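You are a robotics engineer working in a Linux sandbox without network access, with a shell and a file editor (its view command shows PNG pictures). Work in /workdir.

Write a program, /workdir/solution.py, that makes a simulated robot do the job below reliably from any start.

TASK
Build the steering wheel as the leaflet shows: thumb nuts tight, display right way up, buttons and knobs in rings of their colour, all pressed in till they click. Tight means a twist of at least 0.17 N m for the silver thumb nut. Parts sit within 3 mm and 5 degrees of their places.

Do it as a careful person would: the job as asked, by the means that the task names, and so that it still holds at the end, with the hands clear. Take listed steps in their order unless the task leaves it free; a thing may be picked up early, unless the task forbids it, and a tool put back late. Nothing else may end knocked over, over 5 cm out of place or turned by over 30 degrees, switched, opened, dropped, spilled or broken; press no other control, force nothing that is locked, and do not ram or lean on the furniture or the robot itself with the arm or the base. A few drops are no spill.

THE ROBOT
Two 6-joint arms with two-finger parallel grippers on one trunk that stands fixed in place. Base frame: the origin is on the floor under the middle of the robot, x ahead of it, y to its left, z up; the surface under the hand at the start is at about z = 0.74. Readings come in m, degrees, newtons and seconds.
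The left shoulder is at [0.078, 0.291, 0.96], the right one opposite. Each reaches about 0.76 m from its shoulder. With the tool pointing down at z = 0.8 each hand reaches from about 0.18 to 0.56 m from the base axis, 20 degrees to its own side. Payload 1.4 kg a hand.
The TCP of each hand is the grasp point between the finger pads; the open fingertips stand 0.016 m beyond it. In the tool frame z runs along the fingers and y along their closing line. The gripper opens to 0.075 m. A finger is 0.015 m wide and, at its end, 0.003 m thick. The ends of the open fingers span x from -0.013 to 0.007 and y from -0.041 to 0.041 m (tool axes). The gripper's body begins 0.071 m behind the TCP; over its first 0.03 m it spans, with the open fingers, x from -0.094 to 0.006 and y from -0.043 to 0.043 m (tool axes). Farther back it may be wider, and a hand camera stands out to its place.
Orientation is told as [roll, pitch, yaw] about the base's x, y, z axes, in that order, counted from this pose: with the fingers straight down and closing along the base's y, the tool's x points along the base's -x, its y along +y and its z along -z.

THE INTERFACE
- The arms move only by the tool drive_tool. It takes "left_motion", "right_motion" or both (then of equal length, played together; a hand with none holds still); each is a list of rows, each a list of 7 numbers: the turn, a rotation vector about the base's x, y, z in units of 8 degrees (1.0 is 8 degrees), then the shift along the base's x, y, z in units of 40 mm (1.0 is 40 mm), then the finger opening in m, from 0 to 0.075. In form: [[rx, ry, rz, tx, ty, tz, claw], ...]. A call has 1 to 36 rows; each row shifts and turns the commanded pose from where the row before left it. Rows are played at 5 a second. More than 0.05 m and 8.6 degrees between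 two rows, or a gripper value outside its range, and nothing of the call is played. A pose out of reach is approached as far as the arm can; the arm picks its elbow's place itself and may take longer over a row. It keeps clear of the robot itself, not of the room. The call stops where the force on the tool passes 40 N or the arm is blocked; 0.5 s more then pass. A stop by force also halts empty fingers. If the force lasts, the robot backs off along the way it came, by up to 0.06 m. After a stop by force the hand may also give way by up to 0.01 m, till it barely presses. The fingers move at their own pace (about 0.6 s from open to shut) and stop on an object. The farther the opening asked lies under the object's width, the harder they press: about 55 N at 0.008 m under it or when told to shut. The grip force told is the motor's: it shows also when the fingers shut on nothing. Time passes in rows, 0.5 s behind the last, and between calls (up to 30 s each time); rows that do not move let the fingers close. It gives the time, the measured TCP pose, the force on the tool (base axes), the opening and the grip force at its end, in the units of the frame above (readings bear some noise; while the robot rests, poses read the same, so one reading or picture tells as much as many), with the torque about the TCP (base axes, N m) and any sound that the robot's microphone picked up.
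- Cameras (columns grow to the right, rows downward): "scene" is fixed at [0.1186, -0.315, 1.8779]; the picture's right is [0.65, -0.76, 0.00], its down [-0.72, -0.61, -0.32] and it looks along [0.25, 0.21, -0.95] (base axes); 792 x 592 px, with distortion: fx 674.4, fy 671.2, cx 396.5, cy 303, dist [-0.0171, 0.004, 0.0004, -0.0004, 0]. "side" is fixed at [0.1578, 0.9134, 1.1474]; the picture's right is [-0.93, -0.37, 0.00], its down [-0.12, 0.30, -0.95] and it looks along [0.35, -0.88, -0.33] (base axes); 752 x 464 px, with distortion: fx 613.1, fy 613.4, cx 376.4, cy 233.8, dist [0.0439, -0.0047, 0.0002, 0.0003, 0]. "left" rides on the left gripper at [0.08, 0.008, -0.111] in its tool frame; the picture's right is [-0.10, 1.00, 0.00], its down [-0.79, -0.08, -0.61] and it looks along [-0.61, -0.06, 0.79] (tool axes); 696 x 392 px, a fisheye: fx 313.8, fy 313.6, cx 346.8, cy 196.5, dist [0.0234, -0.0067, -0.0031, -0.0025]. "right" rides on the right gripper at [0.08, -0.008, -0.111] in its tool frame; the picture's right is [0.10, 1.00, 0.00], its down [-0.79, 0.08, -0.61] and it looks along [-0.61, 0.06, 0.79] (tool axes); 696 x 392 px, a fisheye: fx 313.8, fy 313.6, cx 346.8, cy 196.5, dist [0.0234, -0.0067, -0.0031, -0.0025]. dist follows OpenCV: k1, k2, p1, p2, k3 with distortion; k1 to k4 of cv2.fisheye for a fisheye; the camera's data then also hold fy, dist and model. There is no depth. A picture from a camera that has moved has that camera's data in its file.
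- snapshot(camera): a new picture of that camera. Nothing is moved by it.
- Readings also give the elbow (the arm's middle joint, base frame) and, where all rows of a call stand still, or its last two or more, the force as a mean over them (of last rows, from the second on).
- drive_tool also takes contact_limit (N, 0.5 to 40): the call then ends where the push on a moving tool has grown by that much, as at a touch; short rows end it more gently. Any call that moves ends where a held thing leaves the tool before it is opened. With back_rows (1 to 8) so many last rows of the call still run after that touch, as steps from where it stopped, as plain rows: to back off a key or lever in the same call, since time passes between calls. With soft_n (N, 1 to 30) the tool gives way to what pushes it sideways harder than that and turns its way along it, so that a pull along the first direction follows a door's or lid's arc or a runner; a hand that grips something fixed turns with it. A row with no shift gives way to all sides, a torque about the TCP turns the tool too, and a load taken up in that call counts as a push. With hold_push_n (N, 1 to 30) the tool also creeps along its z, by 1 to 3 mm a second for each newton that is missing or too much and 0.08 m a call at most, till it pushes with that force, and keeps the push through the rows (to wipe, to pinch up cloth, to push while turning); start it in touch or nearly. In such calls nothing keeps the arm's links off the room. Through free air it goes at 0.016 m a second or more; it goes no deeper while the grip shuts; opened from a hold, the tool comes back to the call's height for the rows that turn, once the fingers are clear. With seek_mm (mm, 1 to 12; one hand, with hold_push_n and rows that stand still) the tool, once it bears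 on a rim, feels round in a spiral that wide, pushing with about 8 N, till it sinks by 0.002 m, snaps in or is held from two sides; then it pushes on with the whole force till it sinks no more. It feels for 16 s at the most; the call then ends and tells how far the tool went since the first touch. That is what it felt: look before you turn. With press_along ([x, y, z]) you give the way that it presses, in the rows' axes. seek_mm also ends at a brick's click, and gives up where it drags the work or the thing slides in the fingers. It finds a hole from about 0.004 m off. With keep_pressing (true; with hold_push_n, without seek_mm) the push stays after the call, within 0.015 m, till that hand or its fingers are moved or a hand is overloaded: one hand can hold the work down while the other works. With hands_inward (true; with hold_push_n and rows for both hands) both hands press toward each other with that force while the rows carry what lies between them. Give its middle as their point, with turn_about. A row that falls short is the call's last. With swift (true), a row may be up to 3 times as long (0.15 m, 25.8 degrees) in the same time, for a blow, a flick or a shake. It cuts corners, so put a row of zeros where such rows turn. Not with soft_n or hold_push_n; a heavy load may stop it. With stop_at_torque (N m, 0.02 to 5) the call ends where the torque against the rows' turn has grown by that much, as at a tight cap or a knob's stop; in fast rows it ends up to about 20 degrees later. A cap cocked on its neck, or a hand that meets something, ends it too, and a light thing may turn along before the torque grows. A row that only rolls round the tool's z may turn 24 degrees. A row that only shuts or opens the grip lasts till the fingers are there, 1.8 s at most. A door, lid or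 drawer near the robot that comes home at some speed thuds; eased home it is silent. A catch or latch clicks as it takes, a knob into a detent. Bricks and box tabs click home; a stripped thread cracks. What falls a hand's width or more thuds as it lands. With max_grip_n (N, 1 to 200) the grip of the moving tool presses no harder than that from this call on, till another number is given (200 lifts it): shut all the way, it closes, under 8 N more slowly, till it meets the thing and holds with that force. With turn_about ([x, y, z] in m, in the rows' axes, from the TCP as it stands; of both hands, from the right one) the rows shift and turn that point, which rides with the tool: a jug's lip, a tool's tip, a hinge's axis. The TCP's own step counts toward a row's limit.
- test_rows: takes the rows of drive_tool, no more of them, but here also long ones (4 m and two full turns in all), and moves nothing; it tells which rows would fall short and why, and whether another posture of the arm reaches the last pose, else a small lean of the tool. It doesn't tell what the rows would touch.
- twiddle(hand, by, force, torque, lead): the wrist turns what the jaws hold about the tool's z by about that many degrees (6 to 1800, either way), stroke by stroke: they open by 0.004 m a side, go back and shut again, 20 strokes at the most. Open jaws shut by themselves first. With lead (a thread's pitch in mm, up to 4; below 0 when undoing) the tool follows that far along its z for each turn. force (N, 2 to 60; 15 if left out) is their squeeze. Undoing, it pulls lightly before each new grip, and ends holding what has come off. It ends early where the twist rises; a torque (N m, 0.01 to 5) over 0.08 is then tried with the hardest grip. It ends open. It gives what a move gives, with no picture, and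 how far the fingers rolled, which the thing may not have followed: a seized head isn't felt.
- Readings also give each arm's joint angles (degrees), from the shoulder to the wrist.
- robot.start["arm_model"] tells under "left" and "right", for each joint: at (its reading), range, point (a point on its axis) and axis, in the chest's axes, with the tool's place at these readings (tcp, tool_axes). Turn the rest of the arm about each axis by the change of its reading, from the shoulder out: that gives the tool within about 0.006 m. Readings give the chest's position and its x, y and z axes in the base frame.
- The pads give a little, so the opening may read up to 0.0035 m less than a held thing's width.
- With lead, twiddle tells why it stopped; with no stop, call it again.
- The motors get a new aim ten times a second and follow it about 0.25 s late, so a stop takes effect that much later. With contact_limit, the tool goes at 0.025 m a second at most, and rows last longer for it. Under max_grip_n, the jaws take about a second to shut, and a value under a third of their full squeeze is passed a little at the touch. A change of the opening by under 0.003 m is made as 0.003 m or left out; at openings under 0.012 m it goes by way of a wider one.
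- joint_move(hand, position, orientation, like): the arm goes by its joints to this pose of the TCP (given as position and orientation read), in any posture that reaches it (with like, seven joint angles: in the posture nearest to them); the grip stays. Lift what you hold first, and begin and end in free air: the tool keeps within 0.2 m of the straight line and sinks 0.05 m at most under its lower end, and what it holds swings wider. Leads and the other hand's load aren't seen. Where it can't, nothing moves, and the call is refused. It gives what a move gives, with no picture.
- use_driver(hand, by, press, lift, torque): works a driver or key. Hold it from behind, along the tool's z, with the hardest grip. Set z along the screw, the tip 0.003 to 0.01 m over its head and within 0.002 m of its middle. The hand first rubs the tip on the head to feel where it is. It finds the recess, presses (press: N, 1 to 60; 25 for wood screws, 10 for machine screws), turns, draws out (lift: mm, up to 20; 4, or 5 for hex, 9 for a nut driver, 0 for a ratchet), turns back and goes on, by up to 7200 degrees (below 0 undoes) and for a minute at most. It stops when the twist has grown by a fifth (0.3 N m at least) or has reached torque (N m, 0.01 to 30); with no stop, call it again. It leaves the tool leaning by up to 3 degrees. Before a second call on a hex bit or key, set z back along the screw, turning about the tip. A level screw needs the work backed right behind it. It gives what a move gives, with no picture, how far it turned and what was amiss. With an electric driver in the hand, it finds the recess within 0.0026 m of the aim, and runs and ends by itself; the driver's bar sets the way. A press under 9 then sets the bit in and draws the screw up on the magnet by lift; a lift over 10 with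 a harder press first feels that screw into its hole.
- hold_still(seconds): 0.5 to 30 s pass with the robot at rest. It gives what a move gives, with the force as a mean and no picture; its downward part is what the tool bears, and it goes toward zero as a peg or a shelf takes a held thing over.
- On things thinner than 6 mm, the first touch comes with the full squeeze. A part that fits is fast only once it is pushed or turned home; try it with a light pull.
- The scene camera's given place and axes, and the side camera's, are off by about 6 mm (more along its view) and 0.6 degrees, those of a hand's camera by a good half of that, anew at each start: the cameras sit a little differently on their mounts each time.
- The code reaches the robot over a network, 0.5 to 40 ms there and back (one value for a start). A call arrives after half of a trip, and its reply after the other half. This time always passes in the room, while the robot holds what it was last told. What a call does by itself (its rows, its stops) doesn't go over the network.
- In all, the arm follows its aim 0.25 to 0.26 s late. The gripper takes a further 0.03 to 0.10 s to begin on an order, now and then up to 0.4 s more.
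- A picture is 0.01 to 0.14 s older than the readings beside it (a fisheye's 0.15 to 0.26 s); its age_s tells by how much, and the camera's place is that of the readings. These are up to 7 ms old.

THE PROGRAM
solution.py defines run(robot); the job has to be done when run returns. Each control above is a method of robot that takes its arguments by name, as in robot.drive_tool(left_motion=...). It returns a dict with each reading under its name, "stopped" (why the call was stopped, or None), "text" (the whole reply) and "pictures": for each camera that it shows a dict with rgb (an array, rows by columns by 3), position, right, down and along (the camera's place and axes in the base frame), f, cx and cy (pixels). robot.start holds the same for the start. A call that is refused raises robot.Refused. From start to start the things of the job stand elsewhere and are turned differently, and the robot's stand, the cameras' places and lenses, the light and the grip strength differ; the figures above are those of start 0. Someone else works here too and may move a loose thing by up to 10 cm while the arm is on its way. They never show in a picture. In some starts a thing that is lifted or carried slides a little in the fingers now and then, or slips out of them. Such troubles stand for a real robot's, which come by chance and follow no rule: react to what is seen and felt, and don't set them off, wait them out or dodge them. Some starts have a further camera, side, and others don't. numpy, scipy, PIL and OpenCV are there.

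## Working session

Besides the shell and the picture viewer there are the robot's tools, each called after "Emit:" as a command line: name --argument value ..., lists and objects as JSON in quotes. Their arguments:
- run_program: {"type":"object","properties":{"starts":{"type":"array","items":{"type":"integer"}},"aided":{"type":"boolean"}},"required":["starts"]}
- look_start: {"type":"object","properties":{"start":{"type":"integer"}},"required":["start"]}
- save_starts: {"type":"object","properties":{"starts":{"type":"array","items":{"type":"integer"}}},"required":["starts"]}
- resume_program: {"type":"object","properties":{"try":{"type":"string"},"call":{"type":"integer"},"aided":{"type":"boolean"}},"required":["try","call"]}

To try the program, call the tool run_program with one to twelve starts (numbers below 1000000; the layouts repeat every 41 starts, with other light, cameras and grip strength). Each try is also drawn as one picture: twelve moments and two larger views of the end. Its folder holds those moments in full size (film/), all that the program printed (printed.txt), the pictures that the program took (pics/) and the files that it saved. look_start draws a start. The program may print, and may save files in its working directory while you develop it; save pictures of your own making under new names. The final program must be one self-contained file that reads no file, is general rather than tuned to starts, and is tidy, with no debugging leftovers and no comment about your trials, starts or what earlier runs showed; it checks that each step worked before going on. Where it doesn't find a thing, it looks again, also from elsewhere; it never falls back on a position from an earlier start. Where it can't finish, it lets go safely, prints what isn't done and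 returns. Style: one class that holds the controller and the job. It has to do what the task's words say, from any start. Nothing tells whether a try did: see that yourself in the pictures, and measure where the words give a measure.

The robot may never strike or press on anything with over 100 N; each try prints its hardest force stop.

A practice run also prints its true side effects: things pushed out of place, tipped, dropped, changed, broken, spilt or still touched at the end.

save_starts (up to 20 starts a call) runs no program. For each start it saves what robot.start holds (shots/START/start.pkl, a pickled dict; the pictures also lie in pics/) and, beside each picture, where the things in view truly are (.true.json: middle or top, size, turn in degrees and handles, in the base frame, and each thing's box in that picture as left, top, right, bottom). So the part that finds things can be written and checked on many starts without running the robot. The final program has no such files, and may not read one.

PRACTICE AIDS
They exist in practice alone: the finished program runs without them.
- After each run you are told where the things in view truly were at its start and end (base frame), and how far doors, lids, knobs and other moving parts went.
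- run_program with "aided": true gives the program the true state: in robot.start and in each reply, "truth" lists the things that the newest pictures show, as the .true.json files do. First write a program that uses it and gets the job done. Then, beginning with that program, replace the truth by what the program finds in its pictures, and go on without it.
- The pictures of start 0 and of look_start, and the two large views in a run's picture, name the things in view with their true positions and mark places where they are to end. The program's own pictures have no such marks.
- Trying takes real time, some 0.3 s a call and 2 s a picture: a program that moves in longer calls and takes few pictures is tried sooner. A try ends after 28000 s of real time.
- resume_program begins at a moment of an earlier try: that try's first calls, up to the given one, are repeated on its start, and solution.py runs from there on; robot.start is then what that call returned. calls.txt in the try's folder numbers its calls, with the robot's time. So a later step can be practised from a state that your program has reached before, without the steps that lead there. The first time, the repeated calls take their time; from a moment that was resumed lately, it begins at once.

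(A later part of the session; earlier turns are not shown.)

```bash
cd /workdir; cat dev/K; cat dev/L; cat dev/hook.py; dev/K 026 71 0 400 200 | head -60
```

```text
#!/bin/bash
# K run start from to [width]: the key lines of a log
/workdir/dev/L $1 $2 $3 $4 400 | grep -v " see . wheel plate ok\| see . jig ok" | grep -v " d [lr] n[0-9]* t[0-9]* \[[^]]*\] e[0-9]* \({'contact_limit': 15} \)\?F \[[^]]*\] tz [-0-9.]* w[0-9.]* g[0-9]* *$" | sed "s/sd \[[^]]*\]//; s/ n[0-9]* \[[^]]*\]//; s/{'hold_push_n': \([0-9.]*\)}/P\1/; s/tz [-0-9.]* //; s/ t[0-9]* \[/ [/" | cut -c1-${5:-150}
#!/bin/bash
# L run start from to [width]: lines of a log
awk -v a=$3 -v b=$4 '{n=substr($1,2,length($1)-2)+0} n>=a && n<=b' /workdir/runs/*$1_start$2/log.txt | sed 's/  */ /g; s/\[ /[/g; s/ \]/]/g; s/np.float64//g; s/array//g' | cut -c1-${5:-190}
# ---- practice hooks
import pickle, time as _time, traceback
np.set_printoptions(precision=1, suppress=True, linewidth=220)
U6 = np.array([1e3, 1e3, 1e3, 57.3, 57.3, 57.3])
_W = WheelBuilder
_state = dict(calls=0, truth=None, time=0.0, fails={})
_log = open('log.txt', 'w')
STATE, MAXFAIL, STOP_AFTER, PICS = None, 4, None, True
def say(*a): print(f"[{_state['calls']}]", *a, file=_log, flush=True)
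NAMES = {'paddle bar': ('shift paddle bar', (0, -.4, 2)), 'spacer': ('wheel spacer', (0, -8, 7)), 'wheel plate': ('steering wheel plate', (0, 11, 2)), 'clamp plate': ('clamp plate', (0, -8, 4)), 'display': ('dash display', (0, 0, 4))}
for _c in BUTTONS: NAMES[_c + ' button'] = (_c + ' push button', (0, 0, .5))
for _c in KNOBS: NAMES[_c + ' knob'] = (_c + ' rotary knob', (0, 0, 3))
for _i in range(3): NAMES[f'thumb nut {_i + 1}'] = ('silver thumb nut', (0, 0, 6.3))
def show(T): return np.r_[T[:3, 3] * 1e3, heading(T[:3, 0]), math.degrees(math.acos(min(T[2, 2], 1)))]
def showtool(T): return np.r_[T[:3, 3] * 1e3, wrap(heading(T[:3, 1]) - 90), math.degrees(math.atan2(-T[2, 0], -T[2, 2])), math.degrees(math.asin(T[2, 1]))]
def true_of(b, name, T=None):
    if name not in NAMES or not _state['truth'] or name not in b.value: return ''
    T = b.where(name) if T is None else T
    n, c = NAMES[name]; P = carry(T, np.array(c) * MM); L = [t for t in _state['truth'] if t['name'] == n]
    if not L: return ''
    t = min(L, key=lambda t: np.linalg.norm(P - t['centre']))
    return f"| true {(np.array(t['centre']) * 1e3).round().astype(int)} y{t['yaw']:.0f} t{t['tilt']} bel-true {(P - t['centre']) * 1e3} y{heading(T[:3, 0]):.0f} t{show(T)[4]:.0f}"
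def _short(s):
    for a, c in (('the force on the tool changed by as much as was asked', 'TOUCH'), ("; the commanded pose now lies on the row's line, as far along as the tool got", ''), ('; the commanded pose is now the measured one', ''), ('stopped in ', ''), (' (right hand)', ''), (' (left hand)', '')): s = s.replace(a, c)
    return s
class _Spy:
    def __init__(s, robot): s._r = robot; s.start = robot.start; s.Refused = robot.Refused; _state['truth'] = robot.start.get('truth')
    def __getattr__(s, name):
        f = getattr(s._r, name)
        def call(**kw):
            try: r = f(**kw)
            finally: _state['calls'] += 1
            if r.get('truth'): _state['truth'] = r['truth']
            _state['time'] = r.get('time', _state['time'])
            extra = {k.replace('the left tool ', '').replace('the right tool ', '')[:24]: v for k, v in r.items() if 'joints allow' not in k and k not in ('taken', 'stops so far', 'text', 'pictures', 'truth', 'stopped', 'time', 'chest position', 'chest axes') and not k.startswith(('left_', 'right_', 'left joints', 'right joints', 'taken', 'stopped in'))}
            if name == 'drive_tool':
                h = 'left' if 'left_motion' in kw else 'right'; o = {k: v for k, v in kw.items() if 'motion' not in k and k != 'press_along'}
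                say(f"    d {h[0]} n{len(kw[h + '_motion'])} t{r['time']:.0f}", showtool(_state['b'].truly(h, r)).round().astype(int), 'e%.0f' % r.get(h + '_joint angles', [0] * 4)[3], o or '', 'F', np.array(r.get(h + '_mean force', r[h + '_contact_force'])), 'tz', r[h + '_torque'][2], 'w%.1f g%.0f' % (r[h + '_grip_width'] * 1e3, r[h + '_gripper_force']), 'HEARD ' + str(extra.pop('heard')) if 'heard' in extra else '', _short(r.get('stopped') or ''), extra or '')
            elif 'heard' in r: say('    HEARD in', name, r['heard'])
            return r
        return call
_init = _W.__init__
def _init2(self, robot): _state['b'] = self; _init(self, _Spy(robot))
_W.truly = lambda b, h, r: b.true_arm(h, arm_angles(h, told_tool(r, h)))[0]
_W.__init__ = _init2
_KEYS = ('value', 'carrier', 'slot', 'angles', 'opening', 'told_mount', 'known', 'seated', 'blocks', 'false_places')
_snap = _W.snap
def _snap2(self, camera):
    v = _snap(self, camera); v['n'] = _state['calls']
    if PICS:
        v['draw'] = cv2.resize((255 * (v['picture']['rgb'] / 255.) ** .75).astype(np.uint8), None, fx=2, fy=2, interpolation=cv2.INTER_CUBIC)
        cv2.imwrite(f"o{v['n']:04d}.jpg", v['draw'][:, :, ::-1], [cv2.IMWRITE_JPEG_QUALITY, 80])
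        pickle.dump(dict(picture={k: x for k, x in v['picture'].items() if k != 'rgb'}, name=camera, belief={k: getattr(self, k) for k in _KEYS}, spread=self.spread.astype(np.float32),
                     reading={k: x for k, x in self.reading.items() if k not in ('pictures', 'text', 'truth')}, truth=_state['truth']), open(f"s{v['n']:04d}.pkl", 'wb'))
    return v
_W.snap = _snap2
def _dots(b, view, name, shape, T, good):
    if not PICS: return
    view['camera'] = b.where(view['name'] + ' camera')
    t = edge_table(view, shape or b.things[name]['shape'], T, b.screens(view, name), 3)
    if t is not None:
        ok = (t['weights'] * np.exp(-.5 * (t['offsets'] / .8) ** 2)).sum(1) > .2
        for p, o in zip(t['pixels'], ok): cv2.circle(view['draw'], tuple(np.round(((p + .5) * 2 - .5) * 8).astype(int)), 7, ((0, 255, 0) if good else (255, 255, 0)) if o else (255, 0, 255), -1, cv2.LINE_AA, 3)
        cv2.imwrite(f"o{view['n']:04d}.jpg", view['draw'][:, :, ::-1], [cv2.IMWRITE_JPEG_QUALITY, 80])
_observe = _W.observe
def _observe2(self, view, name, *a, **k):
    box, used = [], []; m, ac = self.measure, self.accept
    self.measure = lambda *a, **k: box.append(m(*a, **k)) or box[-1]
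    self.accept = lambda f: (used.append(f), ac(f))
    try: good = _observe(self, view, name, *a, **k)
    finally: del self.measure, self.accept
    f = used[-1] if used else box[0]
    _dots(self, view, name, k.get('shape'), self.where(name), good)
    held = self.held and self.held['part']['name'] == name
    say(f"   see {view['name'][0]} {name} {'ok' if good else 'NO'}{' WIDE' if f is not box[0] else ''}", '/'.join('%.2f' % x['merit'] for x in box), f"n{f['count']}", f['step'] * U6, 'sd', np.sqrt(np.diag(f['doubt'])) * U6, true_of(self, name))
    return good
_W.observe = _observe2
_note = _W.note
def _note2(self, view, s):
    _note(self, view, s); n = s['item']['name']; _dots(self, view, n, None, self.where(n), True)
    say(f"   spot {view['name'][0]} {n} {s['score']:.2f} p{s['paint']:.2f} e{s['share']:.2f} r{s['rest']}", show(self.where(n)).round().astype(int), true_of(self, n))
_W.note = _note2
def _trace(fn, text=None, after=None):
    f = getattr(_W, fn)
    def g(self, *a, **k):
        if text: say(' ', fn, text(self, *a, **k))
        try: r = f(self, *a, **k)
        except Trouble as e:
            if not hasattr(e, 'said'): e.said = 1; say('TROUBLE in', fn, e)
            raise
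        if after: say(' ', fn, '->', after(self, r, *a, **k))
        return r
    setattr(_W, fn, g)
_trace('plan', after=lambda b, w, p, *a, **k: w and f"{w['hand']} cost {w['cost']:.2f} tool {showtool(b.resting(p) @ w['poses']).round().astype(int)} rel pitch {math.degrees(math.acos(-w['poses'][2, 2])):.0f} w{w['widths'] * 1e3:.1f} " + ('seat' if w['straight'] else 'relay' if 'lying' in w else 'ROUGH %.0f %.0f' % tuple(np.degrees(np.arcsin(w['poses'][[0, 2], 1])))))
_trace('plan_load', after=lambda b, w, a: f"sq{b.held.get('square')} w{b.held['width'] * 1e3:.1f} " + ('seat' if w is None else f"place {show(w).round().astype(int)} tool {showtool(b.load_at(w)).round().astype(int)}"))
_trace('plan_drag', after=lambda b, r, p: f"{r[0]} tool {showtool(r[1]).round().astype(int)} move {r[2] * 1e3} from {show(b.resting(p)).round().astype(int)} to {show(r[3]).round().astype(int)}")
_trace('search', lambda b, items: [i['name'] for i in items][:4], lambda b, r, items: ['missing'] + [i['name'] for i in items if i['name'] not in b.known])
_trace('height_over_seat', after=lambda b, r: '%.1f' % (r * 1e3))
_trace('look_at_work', after=lambda b, r, h: (step_between(b.seat_of(b.held['part']), b.where(b.held['part']['name']))[:3] * 1e3, 'tilt %.1f' % show(b.where(b.held['part']['name']))[4]))
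_trace('seen_at_seat', after=lambda b, r, h, p: (None if r is None else r * U6, true_of(b, p['name'], b.seat_of(p))))
_trace('plan_strokes', after=lambda b, r, p: (r[0], 'pitch %.0f' % showtool(r[1])[4], round(r[2]), round(r[3])))
for _fn in ('pick', 'locate', 'confirm', 'advance', 'approach', 'inspect', 'insert', 'seat', 'tighten', 'travel', 'drive'): _trace(_fn)
for _fn in ('recover', 'lay_down', 'release', 'press_home', 'drag', 'distrust', 'press', 'set_down', 'check_over'):
    if hasattr(_W, _fn): _trace(_fn, lambda *a, **k: '')
_work = _W.work_on
def _work2(self, part, aside=False):
    n = part['name']
    if n in self.done: return True
    if STOP_AFTER and STOP_AFTER in self.done: raise Trouble('enough')
    if _state['fails'].get(n, 0) >= MAXFAIL:
        if part['kind'] == 'plate': raise Trouble('gave up on ' + n)
        say('GIVE UP', n); print('GIVE UP', n); self.done.append(n); return True
    d = {k: v for k, v in self.__dict__.items() if k not in ('robot', 'parts', 'fixtures', 'things') and not callable(v)}
    d['reading'] = {k: v for k, v in self.reading.items() if k not in ('pictures', 'truth')}; d['calls'] = _state['calls']
    if not self.held: pickle.dump(d, open(f"c{_state['calls']:04d}.pkl", 'wb'))
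    say('====', n, 'aside' * aside, 't%.0f' % _state['time'])
    ok = _work(self, part, aside)
    if not ok: _state['fails'][n] = _state['fails'].get(n, 0) + 1
    return ok
_W.work_on = _work2
_over = _W.check_over
def _over2(self):
    gone = [n for n in self.done if _state['fails'].get(n, 0) >= MAXFAIL]; self.done = [n for n in self.done if n not in gone]; _over(self); self.done += gone
_W.check_over = _over2
_hemmed = _W.is_hemmed_in
_W.is_hemmed_in = lambda self, part: not self.seated and _hemmed(self, part)
def restore(robot):
    import base64, zlib
    d = pickle.loads(zlib.decompress(base64.b64decode(STATE))); _state['calls'] = d.pop('calls')
    b = WheelBuilder.__new__(WheelBuilder); b.__dict__.update(d); b.robot = _Spy(robot); _state['b'] = b
    if isinstance(b.seated, list): b.seated = {n: .0065 for n in b.seated}; b.efforts = b.presses; b.overturned = set()
    for h in HANDS:
        if h + ' stand' not in b.value:
            b.believe(h + ' stand', np.zeros(6), STAND); b.value[h + ' stand'] = np.r_[-b.stand(h), 0, 0, 0]
    b.fixtures, b.parts = make_fixtures(), make_parts(); b.things = {i['name']: i for i in b.fixtures + b.parts}; b.survey = lambda: None
    return b
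def run(robot):
    try: (restore(robot) if STATE else WheelBuilder(robot)).run()
    except Exception: say(traceback.format_exc()); raise
    say('END t%.0f' % _state['time'])
[0] search ['jig', 'rack', 'tray', 'leaflet']
[3] spot s tray 0.80 p0.87 e0.83 r0 [597 -358 740 -90 0] 
[3] spot s leaflet 0.79 p0.83 e0.91 r0 [781 -56 743 -91 60] 
[3] spot s jig 0.50 p0.64 e0.57 r0 [587 -49 740 -90 0] 
[3] spot s spacer 0.46 p0.51 e0.82 r0 [697 -61 740 -65 0] | true [689 -58 747] y-65 t0 bel-true [0.4 -6.5 0.] y-65 t0
[3] spot s purple knob 0.99 p0.99 e1.02 r-1 [562 -388 752 -78 0] | true [560 -385 755] y-90 t0 bel-true [2.4 -2.7 0.] y-78 t0
[3] spot s gold knob 0.90 p0.91 e0.96 r-1 [563 -448 752 -82 0] | true [560 -445 755] y-90 t0 bel-true [2.6 -2.8 0.] y-82 t0
[3] spot s left grip 0.82 p0.82 e1.01 r0 [738 -390 748 20 0] 
[3] spot s display 0.76 p0.77 e0.99 r0 [674 -542 748 -56 0] | true [671 -540 752] y-56 t0 bel-true [3. -2.2 -0.] y-56 t0
[5] see l left fingers ok 0.59/0.59  
[7] see l left fingers ok 0.66/0.66  
[9] see l left fingers ok 0.67/0.67  
[11] see l left fingers ok 0.58/0.58  
[13] see l left fingers ok 0.58/0.58  
[15] see l left fingers ok 0.63/0.63  
[17] spot l paddle bar 0.67 p0.82 e0.61 r0 [376 230 762 -78 0] | true [380 225 764] y-77 t0 bel-true [-4.6 5.4 -0.] y-78 t0
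[17] spot l wheel plate 0.48 p0.58 e0.64 r0 [607 284 762 -75 0] | true [629 276 764] y-75 t0 bel-true [-11.6 10.7 -0.1] y-75 t0
[17] spot l right grip 0.63 p0.74 e0.85 r0 [564 589 748 0 0] 
[19] spot l thumb nut 1 0.64 p0.64 e1.02 r0 [440 81 740 -9 0] | true [437 81 746] y-16 t0 bel-true [2.8 -0.3 0.3] y-9 t0
[22] spot l rack 0.54 p0.76 e0.43 r0 [387 26 740 -91 0] 
[22] spot l clamp plate 0.91 p0.93 e0.96 r0 [462 -227 740 -80 0] | true [458 -229 744] y-80 t0 bel-true [-3.7 0.3 0.] y-80 t0
[22] spot l green button 0.86 p0.88 e0.96 r0 [333 -43 749 -15 90] | true [334 -43 749] y159 t73 bel-true [-0.9 0.1 0.] y-15 t90
[22] spot l thumb nut 2 0.86 p0.86 e1.02 r0 [438 -77 740 -8 0] | true [440 -76 746] y-74 t0 bel-true [-1.8 -1.2 0.3] y-8 t0
[22] spot l thumb nut 3 0.85 p0.85 e1.02 r0 [454 -4 740 6 0] | true [455 -2 746] y74 t0 bel-true [-1.2 -1.9 0.3] y6 t0
[22] spot l white button 0.58 p0.64 e0.82 r0 [389 -128 749 -112 90] | true [388 -117 758] y-90 t0 bel-true [0.9 -11.5 -9.] y-112 t90
[22] spot l blue button 0.54 p0.58 e0.88 r2 [385 -14 770 -4 0] | true [388 -21 758] y-90 t0 bel-true [-3.4 6.7 12.6] y-4 t0
[22] spot l red button 0.46 p0.54 e0.70 r0 [384 -70 767 -96 90] | true [388 -69 758] y-90 t0 bel-true [-3.4 -0.6 9.] y-96 t90
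[22] spot l yellow button 0.41 p0.45 e0.82 r2 [385 76 770 5 0] | true [388 75 758] y-90 t0 bel-true [-2.9 1.5 12.6] y5 t0
[26] spot l orange button 0.52 p0.53 e0.94 r0 [378 -246 749 -47 90] | true [386 -260 749] y-110 t90 bel-true [-7.4 14.7 -0.] y-47 t90
[26] search -> ['missing']
[26] ==== spacer aside t62
[26] plan -> None
[29] see r right fingers ok WIDE 0.09/0.63  
[31] see r right fingers ok 0.70/0.70  
[33] see r right fingers ok 0.63/0.63  
[35] see r right fingers ok 0.66/0.66  
[37] see r right fingers ok 0.59/0.59  
[39] see r right fingers ok 0.64/0.64  
[45] spot r spacer 0.49 p0.54 e0.79 r0 [698 -56 740 -65 0] | true [689 -58 747] y-65 t0 bel-true [1.4 -1.1 -0.] y-65 t0
[48] see r spacer ok 0.82/0.82  | true [689 -58 747] y-65 t0 bel-true [1.4 -1.2 -0.] y-65 t0
[48] plan -> None
[48] drag 
[48] plan_drag -> right tool [670 -73 768 -75 -10 30] move [-25. -43.3 0.] from [698 -56 740 -65 0] to [673 -99 740 -65 0]
[50] see r spacer ok 0.99  | true [689 -58 747] y-65 t0 bel-true [1.7 -1.1 -0.1] y-65 t0
[53] see r spacer ok 0.99  | true [689 -58 747] y-65 t0 bel-true [1.8 -1.1 -0.1] y-65 t0
[58] d r n5 [671 -70 766 -75 -11 31] e46 P3 F [-2.2 -0.7 2.6] w0.0 g44 
[59] d r n6 [671 -69 767 -75 -11 31] e46 P3 F [-3.5 -1.1 4.5] w0.0 g44 
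[60] d r n18 [650 -106 752 -77 -15 34] e68 P5 F [3.3 5.1 4.4] w0.0 g44 
[61] ==== spacer aside t128
[61] plan -> None
[64] spot r spacer 0.41 p0.53 e0.56 r0 [772 -53 740 90 0] | true [691 -56 747] y-65 t0 bel-true [89.2 3. -0.] y90 t0
[70] spot r spacer 0.43 p0.47 e0.82 r0 [703 -54 740 -65 0] | true [691 -56 747] y-65 t0 bel-true [4.7 -1.6 0.] y-65 t0
[70] plan -> None
[70] drag 
[70] plan_drag -> right tool [675 -73 767 -60 -10 40] move [-35. -60.6 0.] from [703 -54 740 -65 0] to [668 -115 740 -65 0]
[72] see r spacer ok 0.90  | true [691 -56 747] y-65 t0 bel-true [3.3 -1.9 0.] y-65 t0
[74] see r spacer ok 0.90  | true [691 -56 747] y-65 t0 bel-true [2.6 -1.4 0.] y-65 t0
[77] d r n5 [673 -71 765 -61 -11 41] e50 P3 F [-2.5 -1. 2.4] w0.0 g42 
[78] d r n6 [673 -71 765 -60 -11 41] e50 P3 F [-3.4 -1.6 4.1] w0.0 g43 
[79] d r n24 [639 -129 750 -61 -13 44] e74 P5 F [2.2 4.2 4.4] w0.0 g43 
```

```bash
cd /workdir; cat src/p7_core.py
```

```text
# ---------------------------------------------------------------- the controller and the job

PLAY, PLAY_MEMORY, BACKLASH = math.radians(0.35), math.radians(60), math.radians(0.12)
DETOUR = 0.7


def spread_of(*deviations):
    """A pose's covariance from three deviations in mm and three in degrees."""
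    return np.diag(np.r_[np.array(deviations[:3]) * MM, np.radians(deviations[3:])] ** 2)


OFFSETS, STAND = np.diag(np.radians([0.5, 0.5, 0.5, 4, 1.7, 2]) ** 2), spread_of(2.5, 2.5, 2.5, 0, 0, 0)
FIT_NOISE = spread_of(0.25, 0.25, 0.25, 0.12, 0.12, 0.12)
SLIDE = spread_of(4, 0.7, 4, 2, 9, 3)


def lever(point, origin):
    """Turns a step about origin into the same step about point."""
    matrix = np.eye(6)
    matrix[:3, 3:] = np.cross(np.eye(3), point - origin).T
    return matrix


def upright(T):
    U, _, V = np.linalg.svd(T[:3, :3])
    return pose(T[:3, 3], U @ V)


def eased(length):
    """The shares of a way of this length after each row; no row goes farther than 1, and the first and last go less."""
    count = 1
    while True:
        speeds = np.minimum(np.minimum(np.arange(1, count + 1) / 2.0, np.arange(count, 0, -1) / 4.0), 1.0)
        if speeds.sum() >= length:
            return np.cumsum(speeds) / speeds.sum()
        count += 1


def row_length(step):
    return max(np.linalg.norm(step[:3]) / 0.04, math.degrees(np.linalg.norm(step[3:])) / 8, 1e-6)


class Trouble(Exception):
    """A step did not come off."""


class WheelBuilder:
    """Keeps one Kalman filter over the arms' errors, the cameras' mounts and the things' poses, and does the job."""

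    def __init__(self, robot):
        self.robot, self.reading = robot, robot.start
        self.fixtures, self.parts = make_fixtures(), make_parts()
        self.things = {item["name"]: item for item in self.fixtures + self.parts}
        self.known, self.seated, self.done, self.efforts, self.blocks = set(), {}, [], [], []
        self.parked, self.calibrated, self.brought, self.clicked, self.overturned = set(), set(), set(), set(), set()
        self.bare = np.zeros(GRID.shape[:2], bool)
        self.failed_holds, self.false_places = ({name: [] for name in self.things} for _ in range(2))
        self.held, self.clicks, self.random = None, 0, np.random.default_rng(0)
        self.opening = {hand: min(max(self.reading[hand + "_grip_width"], 0.0), WIDE_OPEN) for hand in HANDS}
        self.value, self.carrier, self.slot, self.spread = {}, {}, {}, np.zeros((0, 0))
        self.told_mount, self.angles, self.aim = {}, {}, {}
        for hand in HANDS:
            told = told_tool(self.reading, hand)
            self.angles[hand], self.aim[hand] = arm_angles(hand, told), told
            self.told_mount[hand] = inverse(told) @ upright(told_camera(self.reading["pictures"][hand]))
            self.believe(hand + " offset", np.radians([0, 0, 0.6, 0, 0, 0]), OFFSETS)
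            self.believe(hand + " stand", np.r_[-1.5 * MM * UP, 0, 0, 0], STAND)
            self.believe(hand + " play", np.zeros(6), np.eye(6) * PLAY ** 2)
            self.believe(hand + " camera", self.told_mount[hand], spread_of(3.5, 2.5, 4, 0.3, 0.3, 0.3), hand)
            self.believe(hand + " fingers", np.eye(4), spread_of(0.1, 0.1, 0.1, 0.05, 0.05, 0.05), hand)

    # ------------------------------------------------------------ what is believed

    def believe(self, name, value, spread, carrier=None, anchor=None):
        """Starts afresh on six unknowns: joint errors, or a pose in the room or in the carrier's tool frame.
        A pose with an anchor is known against that one."""
        if name not in self.slot:
            self.slot[name] = slice(len(self.spread), len(self.spread) + 6)
            self.spread = np.pad(self.spread, (0, 6))
        rows = self.sensitivity(anchor, value[:3, 3]) if anchor else np.zeros((6, len(self.spread)))
        slot, shared = self.slot[name], rows @ self.spread
        self.spread[slot, :], self.spread[:, slot] = shared, shared.T
        self.spread[slot, slot] = shared @ rows.T + spread
        self.value[name], self.carrier[name] = value, carrier

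    def loosen(self, name, spread):
        self.spread[self.slot[name], self.slot[name]] += spread

    def joint_error(self, hand):
        return self.value[hand + " offset"] + self.value[hand + " play"]

    def stand(self, hand):
        """How far an arm is shifted: its joints' offsets turn the tool, but leave it in place amid its reach."""
        read, true = arm_pose(hand, MIDDLE_ANGLES + np.outer((0, 1), self.value[hand + " offset"]))[0][:, :3, 3]
        return self.value[hand + " stand"][:3] + read - true

    def true_arm(self, hand, angles):
        return arm_pose(hand, angles + self.joint_error(hand), self.stand(hand))

    def read_angles(self, hand, poses):
        """What the joints read when the tool truly is at these poses."""
        return arm_angles(hand, poses, self.stand(hand)) - self.joint_error(hand)

    def tool(self, hand):
        return self.true_arm(hand, self.angles[hand])[0]

    def base(self):
        """The thing that the seats are measured from."""
        return "wheel plate" if "wheel plate" in self.seated else "jig"

    def seat_of(self, part):
        return self.value[self.base()] @ inverse(self.things[self.base()].get("seat", np.eye(4))) @ part["seat"]

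    def where(self, name):
        if name in self.seated:
            return self.seat_of(self.things[name])
        carrier = self.carrier[name]
        return self.value[name] if carrier is None else self.tool(carrier) @ self.value[name]

    def resting(self, part):
        """Where a part is, also a nut that only looks the right way up; a round part that lies is taken to have its x downward."""
        T = self.where(part["name"]) @ (NUT_OVERTURNED if part["name"] in self.overturned else np.eye(4))
        return T @ spin("z", heading(-T[2, :2]) * lies(part, T))

    def centre(self, item):
        return carry(self.where(item["name"]), middle_of(item))

    def sensitivity(self, name, point):
        """How all the unknowns move a point that rides on this pose."""
        rows, carrier = np.zeros((6, len(self.spread))), self.carrier[name]
        frame = np.eye(3)
        if carrier is not None:
            tool, axes = self.true_arm(carrier, self.angles[carrier])
            middle, middle_axes = self.true_arm(carrier, MIDDLE_ANGLES)
            rows[:, self.slot[carrier + " offset"]] = rows[:, self.slot[carrier + " play"]] = joint_effects(axes, point)
            rows[:3, self.slot[carrier + " offset"]] -= joint_effects(middle_axes, middle[:3, 3])[:3]
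            rows[:3, self.slot[carrier + " stand"]] = np.eye(3, 6)
            frame = tool[:3, :3]
        rows[:, self.slot[name]] = lever(point, self.where(name)[:3, 3]) @ np.kron(np.eye(2), frame)
        return rows

    def take_reading(self, reply):
        self.reading = reply
        self.clicks += sum(str(reply.get("heard")).count(sound) for sound in ("snap", "click"))
        for hand in HANDS:
            self.follow(hand, told_tool(reply, hand))

    def follow(self, hand, told):
        """The arm is now read at this pose; the farther it went, the less is known of the play in its joints."""
        angles = arm_angles(hand, told)
        moved = np.maximum(abs(angles - self.angles[hand]) - math.radians(0.1), 0.0)
        kept, slot = math.exp(-np.linalg.norm(moved) / PLAY_MEMORY), self.slot[hand + " play"]
        self.value[hand + " play"] = self.value[hand + " play"] * kept
        self.spread[slot, :] *= kept
        self.spread[:, slot] *= kept
        self.loosen(hand + " play", np.diag((1 - kept ** 2) * PLAY ** 2 + np.minimum(moved, BACKLASH) ** 2))
        self.angles[hand] = angles

    # ------------------------------------------------------------ measuring in pictures

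    def settle(self, seconds):
        self.take_reading(self.robot.hold_still(seconds=seconds))

    def snap(self, camera):
        if camera in HANDS and self.angles[camera][2] < math.radians(-35):
            self.settle(0.7)
        picture = self.robot.snapshot(camera=camera)["pictures"][camera]
        if camera in HANDS:
            self.follow(camera, upright(told_camera(picture)) @ inverse(self.told_mount[camera]))
        elif camera + " camera" not in self.value:
            self.believe(camera + " camera", upright(told_camera(picture)), spread_of(7, 7, 10, 0.6, 0.6, 0.6))
        return {**make_view(picture, self.where(camera + " camera"), self.own_solids(camera)), "name": camera}

    def own_solids(self, camera):
        """The parts of the robot that may stand in a camera's way."""
        solids = []
        for hand in HANDS:
            tool, axes = self.true_arm(hand, self.angles[hand])
            solids += moved_shape(tool, gripper_solids(self.reading[hand + "_grip_width"]))
            if hand != camera:
                solids += link_solids(axes) + moved_shape(tool, [prism(rectangle(-94, 103, -45, 45), -190, -90)])
        return solids

    def things_screens(self, but=None):
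        return [planes for name in sorted(self.known - {but}) for planes in screens_of(self.things[name]["shape"], self.where(name))]

    def screens(self, view, but=None):
        """The planes of the solids that may hide a thing from a view's camera."""
        own = [] if but == view["name"] + " fingers" else self.own_solids(view["name"])
        return [body["planes"] for body in own] + self.things_screens(but)

    def relation(self, view, name):
        """How the unknowns move a thing against a view's camera, and the covariance of that."""
        point = self.where(name)[:3, 3]
        rows = self.sensitivity(name, point) - self.sensitivity(view["name"] + " camera", point)
        return rows, rows @ self.spread @ rows.T + spread_of(0.05, 0.05, 0.05, 0.02, 0.02, 0.02)

    def measure(self, view, name, shape=None, tries=0):
        """Fits a thing's edges to a view within what is known of it, beginning there and at so many random poses around."""
        T, view["camera"] = self.where(name), self.where(view["name"] + " camera")
        (rows, doubt), screens = self.relation(view, name), self.screens(view, name)
        distance = np.linalg.norm(T[:3, 3] - view["camera"][:3, 3])
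        reach = int(np.clip(2.5 * math.sqrt(np.trace(doubt[:3, :3])) * view["picture"]["f"] / distance, 5, 26))
        starts = [nudge(T, step) for step in [np.zeros(6), *self.random.multivariate_normal(np.zeros(6), doubt, tries)]]
        fits = [fit_shape(view, shape or self.things[name]["shape"], T, doubt, screens, reach, start) for start in starts]
        most = max(fit["count"] for fit in fits)
        for fit in fits:
            step, whole = step_between(T, fit["pose"]), min(fit["count"] / (0.85 * most), 1.0) if fit["count"] >= 20 else 0.0
            fit.update(rows=rows, doubt=doubt, step=step, merit=fit["share"] * whole - 0.004 * step @ np.linalg.solve(doubt, step))
        return max(fits, key=lambda fit: fit["merit"])

    def accept(self, fit):
        """Lets a fit correct all that is believed."""
        rows, doubt, information = fit["rows"], fit["doubt"], fit["information"]
        tempered = np.linalg.solve(np.eye(6) + information @ FIT_NOISE, information)
        surprise = np.linalg.solve(np.eye(6) + information @ FIT_NOISE, (inverse(doubt) + information) @ fit["step"])
        damping, gain = inverse(np.eye(6) + tempered @ doubt), self.spread @ rows.T
        change = gain @ damping @ surprise
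        self.spread = self.spread - gain @ damping @ tempered @ gain.T
        self.spread = (self.spread + self.spread.T) / 2
        for name, slot in self.slot.items():
            value = self.value[name]
            self.value[name] = value + change[slot] if value.ndim == 1 else nudge(value, change[slot])

    def observe(self, view, name, slack=np.zeros((6, 6)), least=0.45, shape=None):
        """Measures a thing and, if enough of its edges are found, believes the result. It may have moved by the slack."""
        fit = self.measure(view, name, shape)
        if fit["merit"] < 0.85 and fit["count"]:
            self.loosen(name, slack)
            wider = self.measure(view, name, shape, 12)
            small = name in self.things and is_round(self.things[name]) and self.carrier[name]
            if wider["merit"] > max(fit["merit"] + (0.2 if small else 0.08), least):
                fit = wider
            else:
                self.loosen(name, -slack)
        if fit["merit"] > least:
            self.accept(fit)
        return fit["merit"] > least

    def see(self, hand, name):
        """Measures a thing with a hand's camera; if it does not show, once more when the arm has come to rest."""
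        if self.observe(self.snap(hand), name):
            return True
        self.settle(1.0)
        self.loosen(hand + " play", np.eye(6) * PLAY ** 2)
        return self.observe(self.snap(hand), name, least=0.6)

    # ------------------------------------------------------------ finding things

    def tops(self):
        names = [name for name in self.things if name in self.known and (name in self.seated or "seat" not in self.things[name])]
        return [(self.where(name), self.things[name]["top"]) for name in names if "top" in self.things[name]]

    def sockets(self, item):
        """Where a part may stand in holes: on a board, or at its seat once it has been brought there."""
        return [self.where(board["name"]) @ T for board in self.fixtures if board["name"] in self.known
                for kind, T in board.get("sockets", ()) if kind == item.get("kind")] + (
            [self.seat_of(item) @ shift(z=item["proud"] / 2)] if item["name"] in self.brought else [])

    def is_hidden(self, view, item, T, screens):
        point = carry(T, middle_of(item))[None]
        return any(hidden(view["camera"][:3, 3], point, planes, 0.0)[0] or (planes @ np.r_[point[0], 1]).max() < 1.5 * MM for planes in screens)

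    def candidates(self, view, item, near=None):
        """The poses that a thing may have in a view, each with a score for its colours and its edges."""
        view["camera"] = self.where(view["name"] + " camera")
        screens, found = self.screens(view, item["name"]), []
        blind = screens_of(self.things["leaflet"]["shape"], self.where("leaflet")) if "leaflet" in self.known else ()
        for option in sightings(view, item, self.tops() if "seat" in item else (), self.sockets(item), near, blind):
            rivals = sum(other["rest"] == option["rest"] for other in found)
            if (len(found) < 10 or rivals < 3) and not self.is_hidden(view, item, option["pose"], screens):
                reach = 10 if near else 6
                fit = fit_shape(view, item["shape"], option["pose"], spread_of(3, 3, 0.1, 0.1, 0.1, 4), screens, reach)
                edges = (0.5 + 0.5 * min(fit["share"], 1.0)) ** (1 + is_long(item))
                found.append({**option, **fit, "item": item, "score": option["paint"] * edges})
        return found

    def spot(self, view, items):
        """Looks for these things in a view and believes those that show clearly, the large ones first."""
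        before = {item["name"]: self.where(item["name"])[:3, 3] for item in items if item["name"] in self.value}

        def rank(option):
            stayed = np.linalg.norm(option["pose"][:3, 3] - before.get(option["item"]["name"], 0.0)) < 0.025
            return -option["score"] * (1.3 if stayed else 1.0)

        for _, group in itertools.groupby(items, lambda item: (item.get("kind") is None, item.get("kind") == "plate")):
            for best in sorted((option for item in group for option in self.candidates(view, item)), key=rank):
                item, T = best["item"], best["pose"]
                if (best["score"] > 0.4 and item["name"] not in self.known and not self.is_hidden(view, item, T, self.screens(view))
                        and all(np.linalg.norm(T[:3, 3] - false) > 0.025 for false in self.false_places[item["name"]])):
                    self.note(view, best)

    def note(self, view, sighting):
        name, tilt = sighting["item"]["name"], 9 if lies(sighting["item"], sighting["pose"]) else 0.2
        if sighting["item"].get("kind") == "nut" and name in self.value and sighting["pose"][:3, 2] @ self.where(name)[:3, 2] < -0.7:
            self.overturned ^= {name}
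        self.believe(name, sighting["pose"], spread_of(25, 25, 0.4, tilt, tilt, 9))
        self.known.add(name)
        rows, doubt = self.relation(view, name)
        firm = sighting["information"] + inverse(spread_of(3, 3, 3, 30, 30, 30))
        self.accept({"rows": rows, "doubt": doubt, "information": firm, "step": np.zeros(6)})

    def look_at(self, hand, target, yaw=0.0, pitch=10.0, distance=0.2):
        """A view of a point from the hand's camera, taken as nearly from this way and distance as the arm can."""
        yaws, pitches, distances = combinations(range(-120, 121, 15), range(-20, 61, 10), distance * np.array([1, 1.2, 1.5, 2]))
        leans = tool_pose((0, 0, 0), heading(target - shoulder_of(hand)) + yaws, pitches)
        cameras = leans @ self.value[hand + " camera"]
        poses = pose(target - unit(cameras[:, :3, 2] - 0.25 * cameras[:, :3, 1]) * distances[:, None] - cameras[:, :3, 3]) @ leans
        ease = self.ease(hand, shift(z=-0.02) @ poses, WIDE_OPEN, self.obstacles())
        eyes, solids = (poses @ self.value[hand + " camera"])[:, :3, 3], self.things_screens()
        covered = sum(hidden(target, eyes, planes, margin) for planes in solids for margin in (0.0, 0.02))
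        cost = 3.0 * covered + ((yaws - yaw) / 40) ** 2 + ((pitches - pitch) / 35) ** 2 + ((distances - distance) / 0.08) ** 2
        cost += 100 * np.maximum(0.5 - ease, 0)
        self.opening[hand] = WIDE_OPEN
        if ease[cost.argmin()] > 0:
            self.travel(hand, poses[cost.argmin()])
        return self.snap(hand)

    def take_turn(self, hand):
        """Makes room for this hand and, the first time, learns its errors from several views of the work."""
        self.park(other(hand))
        if hand not in self.calibrated and "jig" in self.known:
            for yaw, pitch, distance in ((0, 0, 0.3), (45, 20, 0.24), (80, -10, 0.28), (0, 35, 0.22), (-45, 20, 0.24), (-80, -10, 0.26)):
                view = self.look_at(hand, carry(self.where("jig"), (0, -0.025, 0.03)), yaw, pitch, distance)
                self.observe(view, hand + " fingers", least=0.3, shape=finger_edges(self.reading[hand + "_grip_width"]))
                if self.observe(view, self.base()):
                    self.calibrated.add(hand)

    def distrust(self, hand):
        """Has this hand learn its errors anew."""
        self.calibrated.discard(hand)
        self.loosen(hand + " offset", 0.2 * OFFSETS)
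        self.loosen(hand + " stand", STAND)

    def views_of_the_bench(self):
        """Views that show the whole bench between them: from above with the arms aside, then from the hands."""
        for hand in HANDS:
            self.park(hand)
        yield self.snap("scene")
        for hand in HANDS:
            self.take_turn(hand)
            for angle, reach in ((30, 0.4), (0, 0.55), (-30, 0.5), (-45, 0.33), (-5, 0.3)):
                target = shoulder_of(hand) * (1, 1, 0) + carry(spin("z", angle * side_of(hand)), (reach, 0, TABLE))
                yield self.look_at(hand, target, 0, 0, 0.33)
                if angle == 0:
                    yield self.snap("scene")

    def search(self, items):
        """Looks all over the bench until these things are found."""
        self.known -= {item["name"] for item in items}
        for view in self.views_of_the_bench():
            self.spot(view, [item for item in items if item["name"] not in self.known])
            if view["name"] == "scene":
                bench = (seen_at(view, colours_of(view)["bench"], GRID) > 0.5).astype(np.uint8)
                self.bare |= cv2.morphologyEx(bench, cv2.MORPH_CLOSE, np.ones((25, 25))) > 0
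            if all(item["name"] in self.known for item in items):
                return
        for item in items:
            self.false_places[item["name"]].clear()

    def inspect(self, hand, part):
        """Looks closely at a part until two views agree on it, and at what is around it."""
        name, target = part["name"], self.centre(part)
        distance = 0.19 + np.linalg.norm(corners_of(part["shape"]), axis=1).max()
        polls = [[{"pose": self.where(name), "score": 0.15}]]
        self.known.discard(name)

        def votes(option):
            return [max((other["score"] for other in poll if alike(part, other["pose"], option["pose"])), default=0.0) for poll in polls]

        for yaw in (40, -40, 0, 80):
            view = self.look_at(hand, target, yaw, 10, distance)
            for item in self.fixtures[1:3] + [self.things[self.base()]]:
                if item["name"] in self.known and np.linalg.norm(self.centre(item) - target) < 0.2:
                    self.observe(view, item["name"], least=0.6)
            polls.append([option for option in self.candidates(view, part, (target, 0.13)) if option["share"] >= 0.45 * (part["kind"] in CLICKING)])
            best = max(polls[-1], key=lambda option: sum(votes(option)) + option["score"] / 10, default={"score": 0.0})
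            if best["score"] > 0.4:
                if not (name in self.known and alike(part, best["pose"], self.where(name)) and self.observe(view, name)):
                    self.note(view, best)
                target = self.centre(part)
                if sum(vote > 0.4 for vote in votes(best)) > 1:
                    break
        if name not in self.known:
            self.false_places[name].append(target)
            raise Trouble(f"the {name} is not where it was")
        for item in self.parts:
            if item["name"] in self.known - {name, *self.seated} and np.linalg.norm(self.centre(item) - target) < 0.07:
                self.observe(view, item["name"], least=0.6)
```

```bash
cd /workdir; dev/K 026 71 79 400 200 | head -60; cat dev/M | head -30; grep -n "spacer" src/p5_parts.py
```

```text
[79] d r n24 [639 -129 750 -61 -13 44] e74 P5 F [2.2 4.2 4.4] w0.0 g43 
[80] ==== spacer aside t164
[80] plan -> None
[89] TROUBLE in inspect the spacer is not where it was
[89] recover 
[91] END t194
#!/usr/bin/env python
"""M run start n n n ... [crop=x0,y0,x1,y1] [cols=3] [w=464]: montage of overlay pictures into v/a.png"""
import sys,glob,cv2,numpy as np
a=[x for x in sys.argv[1:] if '=' not in x]; o=dict(x.split('=') for x in sys.argv[1:] if '=' in x)
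ims=[];run,start=a[0],a[1]
for n in a[2:]:
    if ':' in n: start,n=n.split(':')
    d=glob.glob(f'/workdir/runs/*{run}_start{start}')[0]
    if 'raw' in o:
        import os; A=sorted(int(os.path.basename(f)[1:5]) for f in glob.glob(d+'/s[0-9]*.pkl')); B=sorted((int(os.path.basename(f).split('_')[0]),f) for f in glob.glob(d+'/pics/*.png') if not os.path.basename(f).startswith('000_')); im=cv2.imread(B[len(B)-len(A)+A.index(int(n))][1]); im=cv2.resize((255*(im/255.)**.75).astype(np.uint8),None,fx=2,fy=2,interpolation=cv2.INTER_CUBIC)
    else: im=cv2.imread(f'{d}/o{int(n):04d}.jpg')
    if 'crop' in o: x0,y0,x1,y1=[2*int(v) for v in o['crop'].split(',')]; im=im[y0:y1,x0:x1]
    w=int(o.get('w',464)); im=cv2.resize(im,(w,im.shape[0]*w//im.shape[1]),interpolation=cv2.INTER_AREA)
    cv2.putText(im,f'{start}:{n}',(4,14),0,.5,(0,255,255)); ims.append(im)
c=min(int(o.get('cols',3)),len(ims)); h=max(i.shape[0] for i in ims); ims=[np.pad(i,((0,h-i.shape[0]),(0,0),(0,0))) for i in ims]
ims+=[0*ims[0]]*(-len(ims)%c)
cv2.imwrite('/workdir/v/a.png',np.vstack([np.hstack(ims[i:i+c]) for i in range(0,len(ims),c)]))
297:    plates = [paddle_bar(), triangle("spacer", "white", 14, 44, 3), wheel_plate(), triangle("clamp plate", "red", 8, 62, 1.2)]
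```

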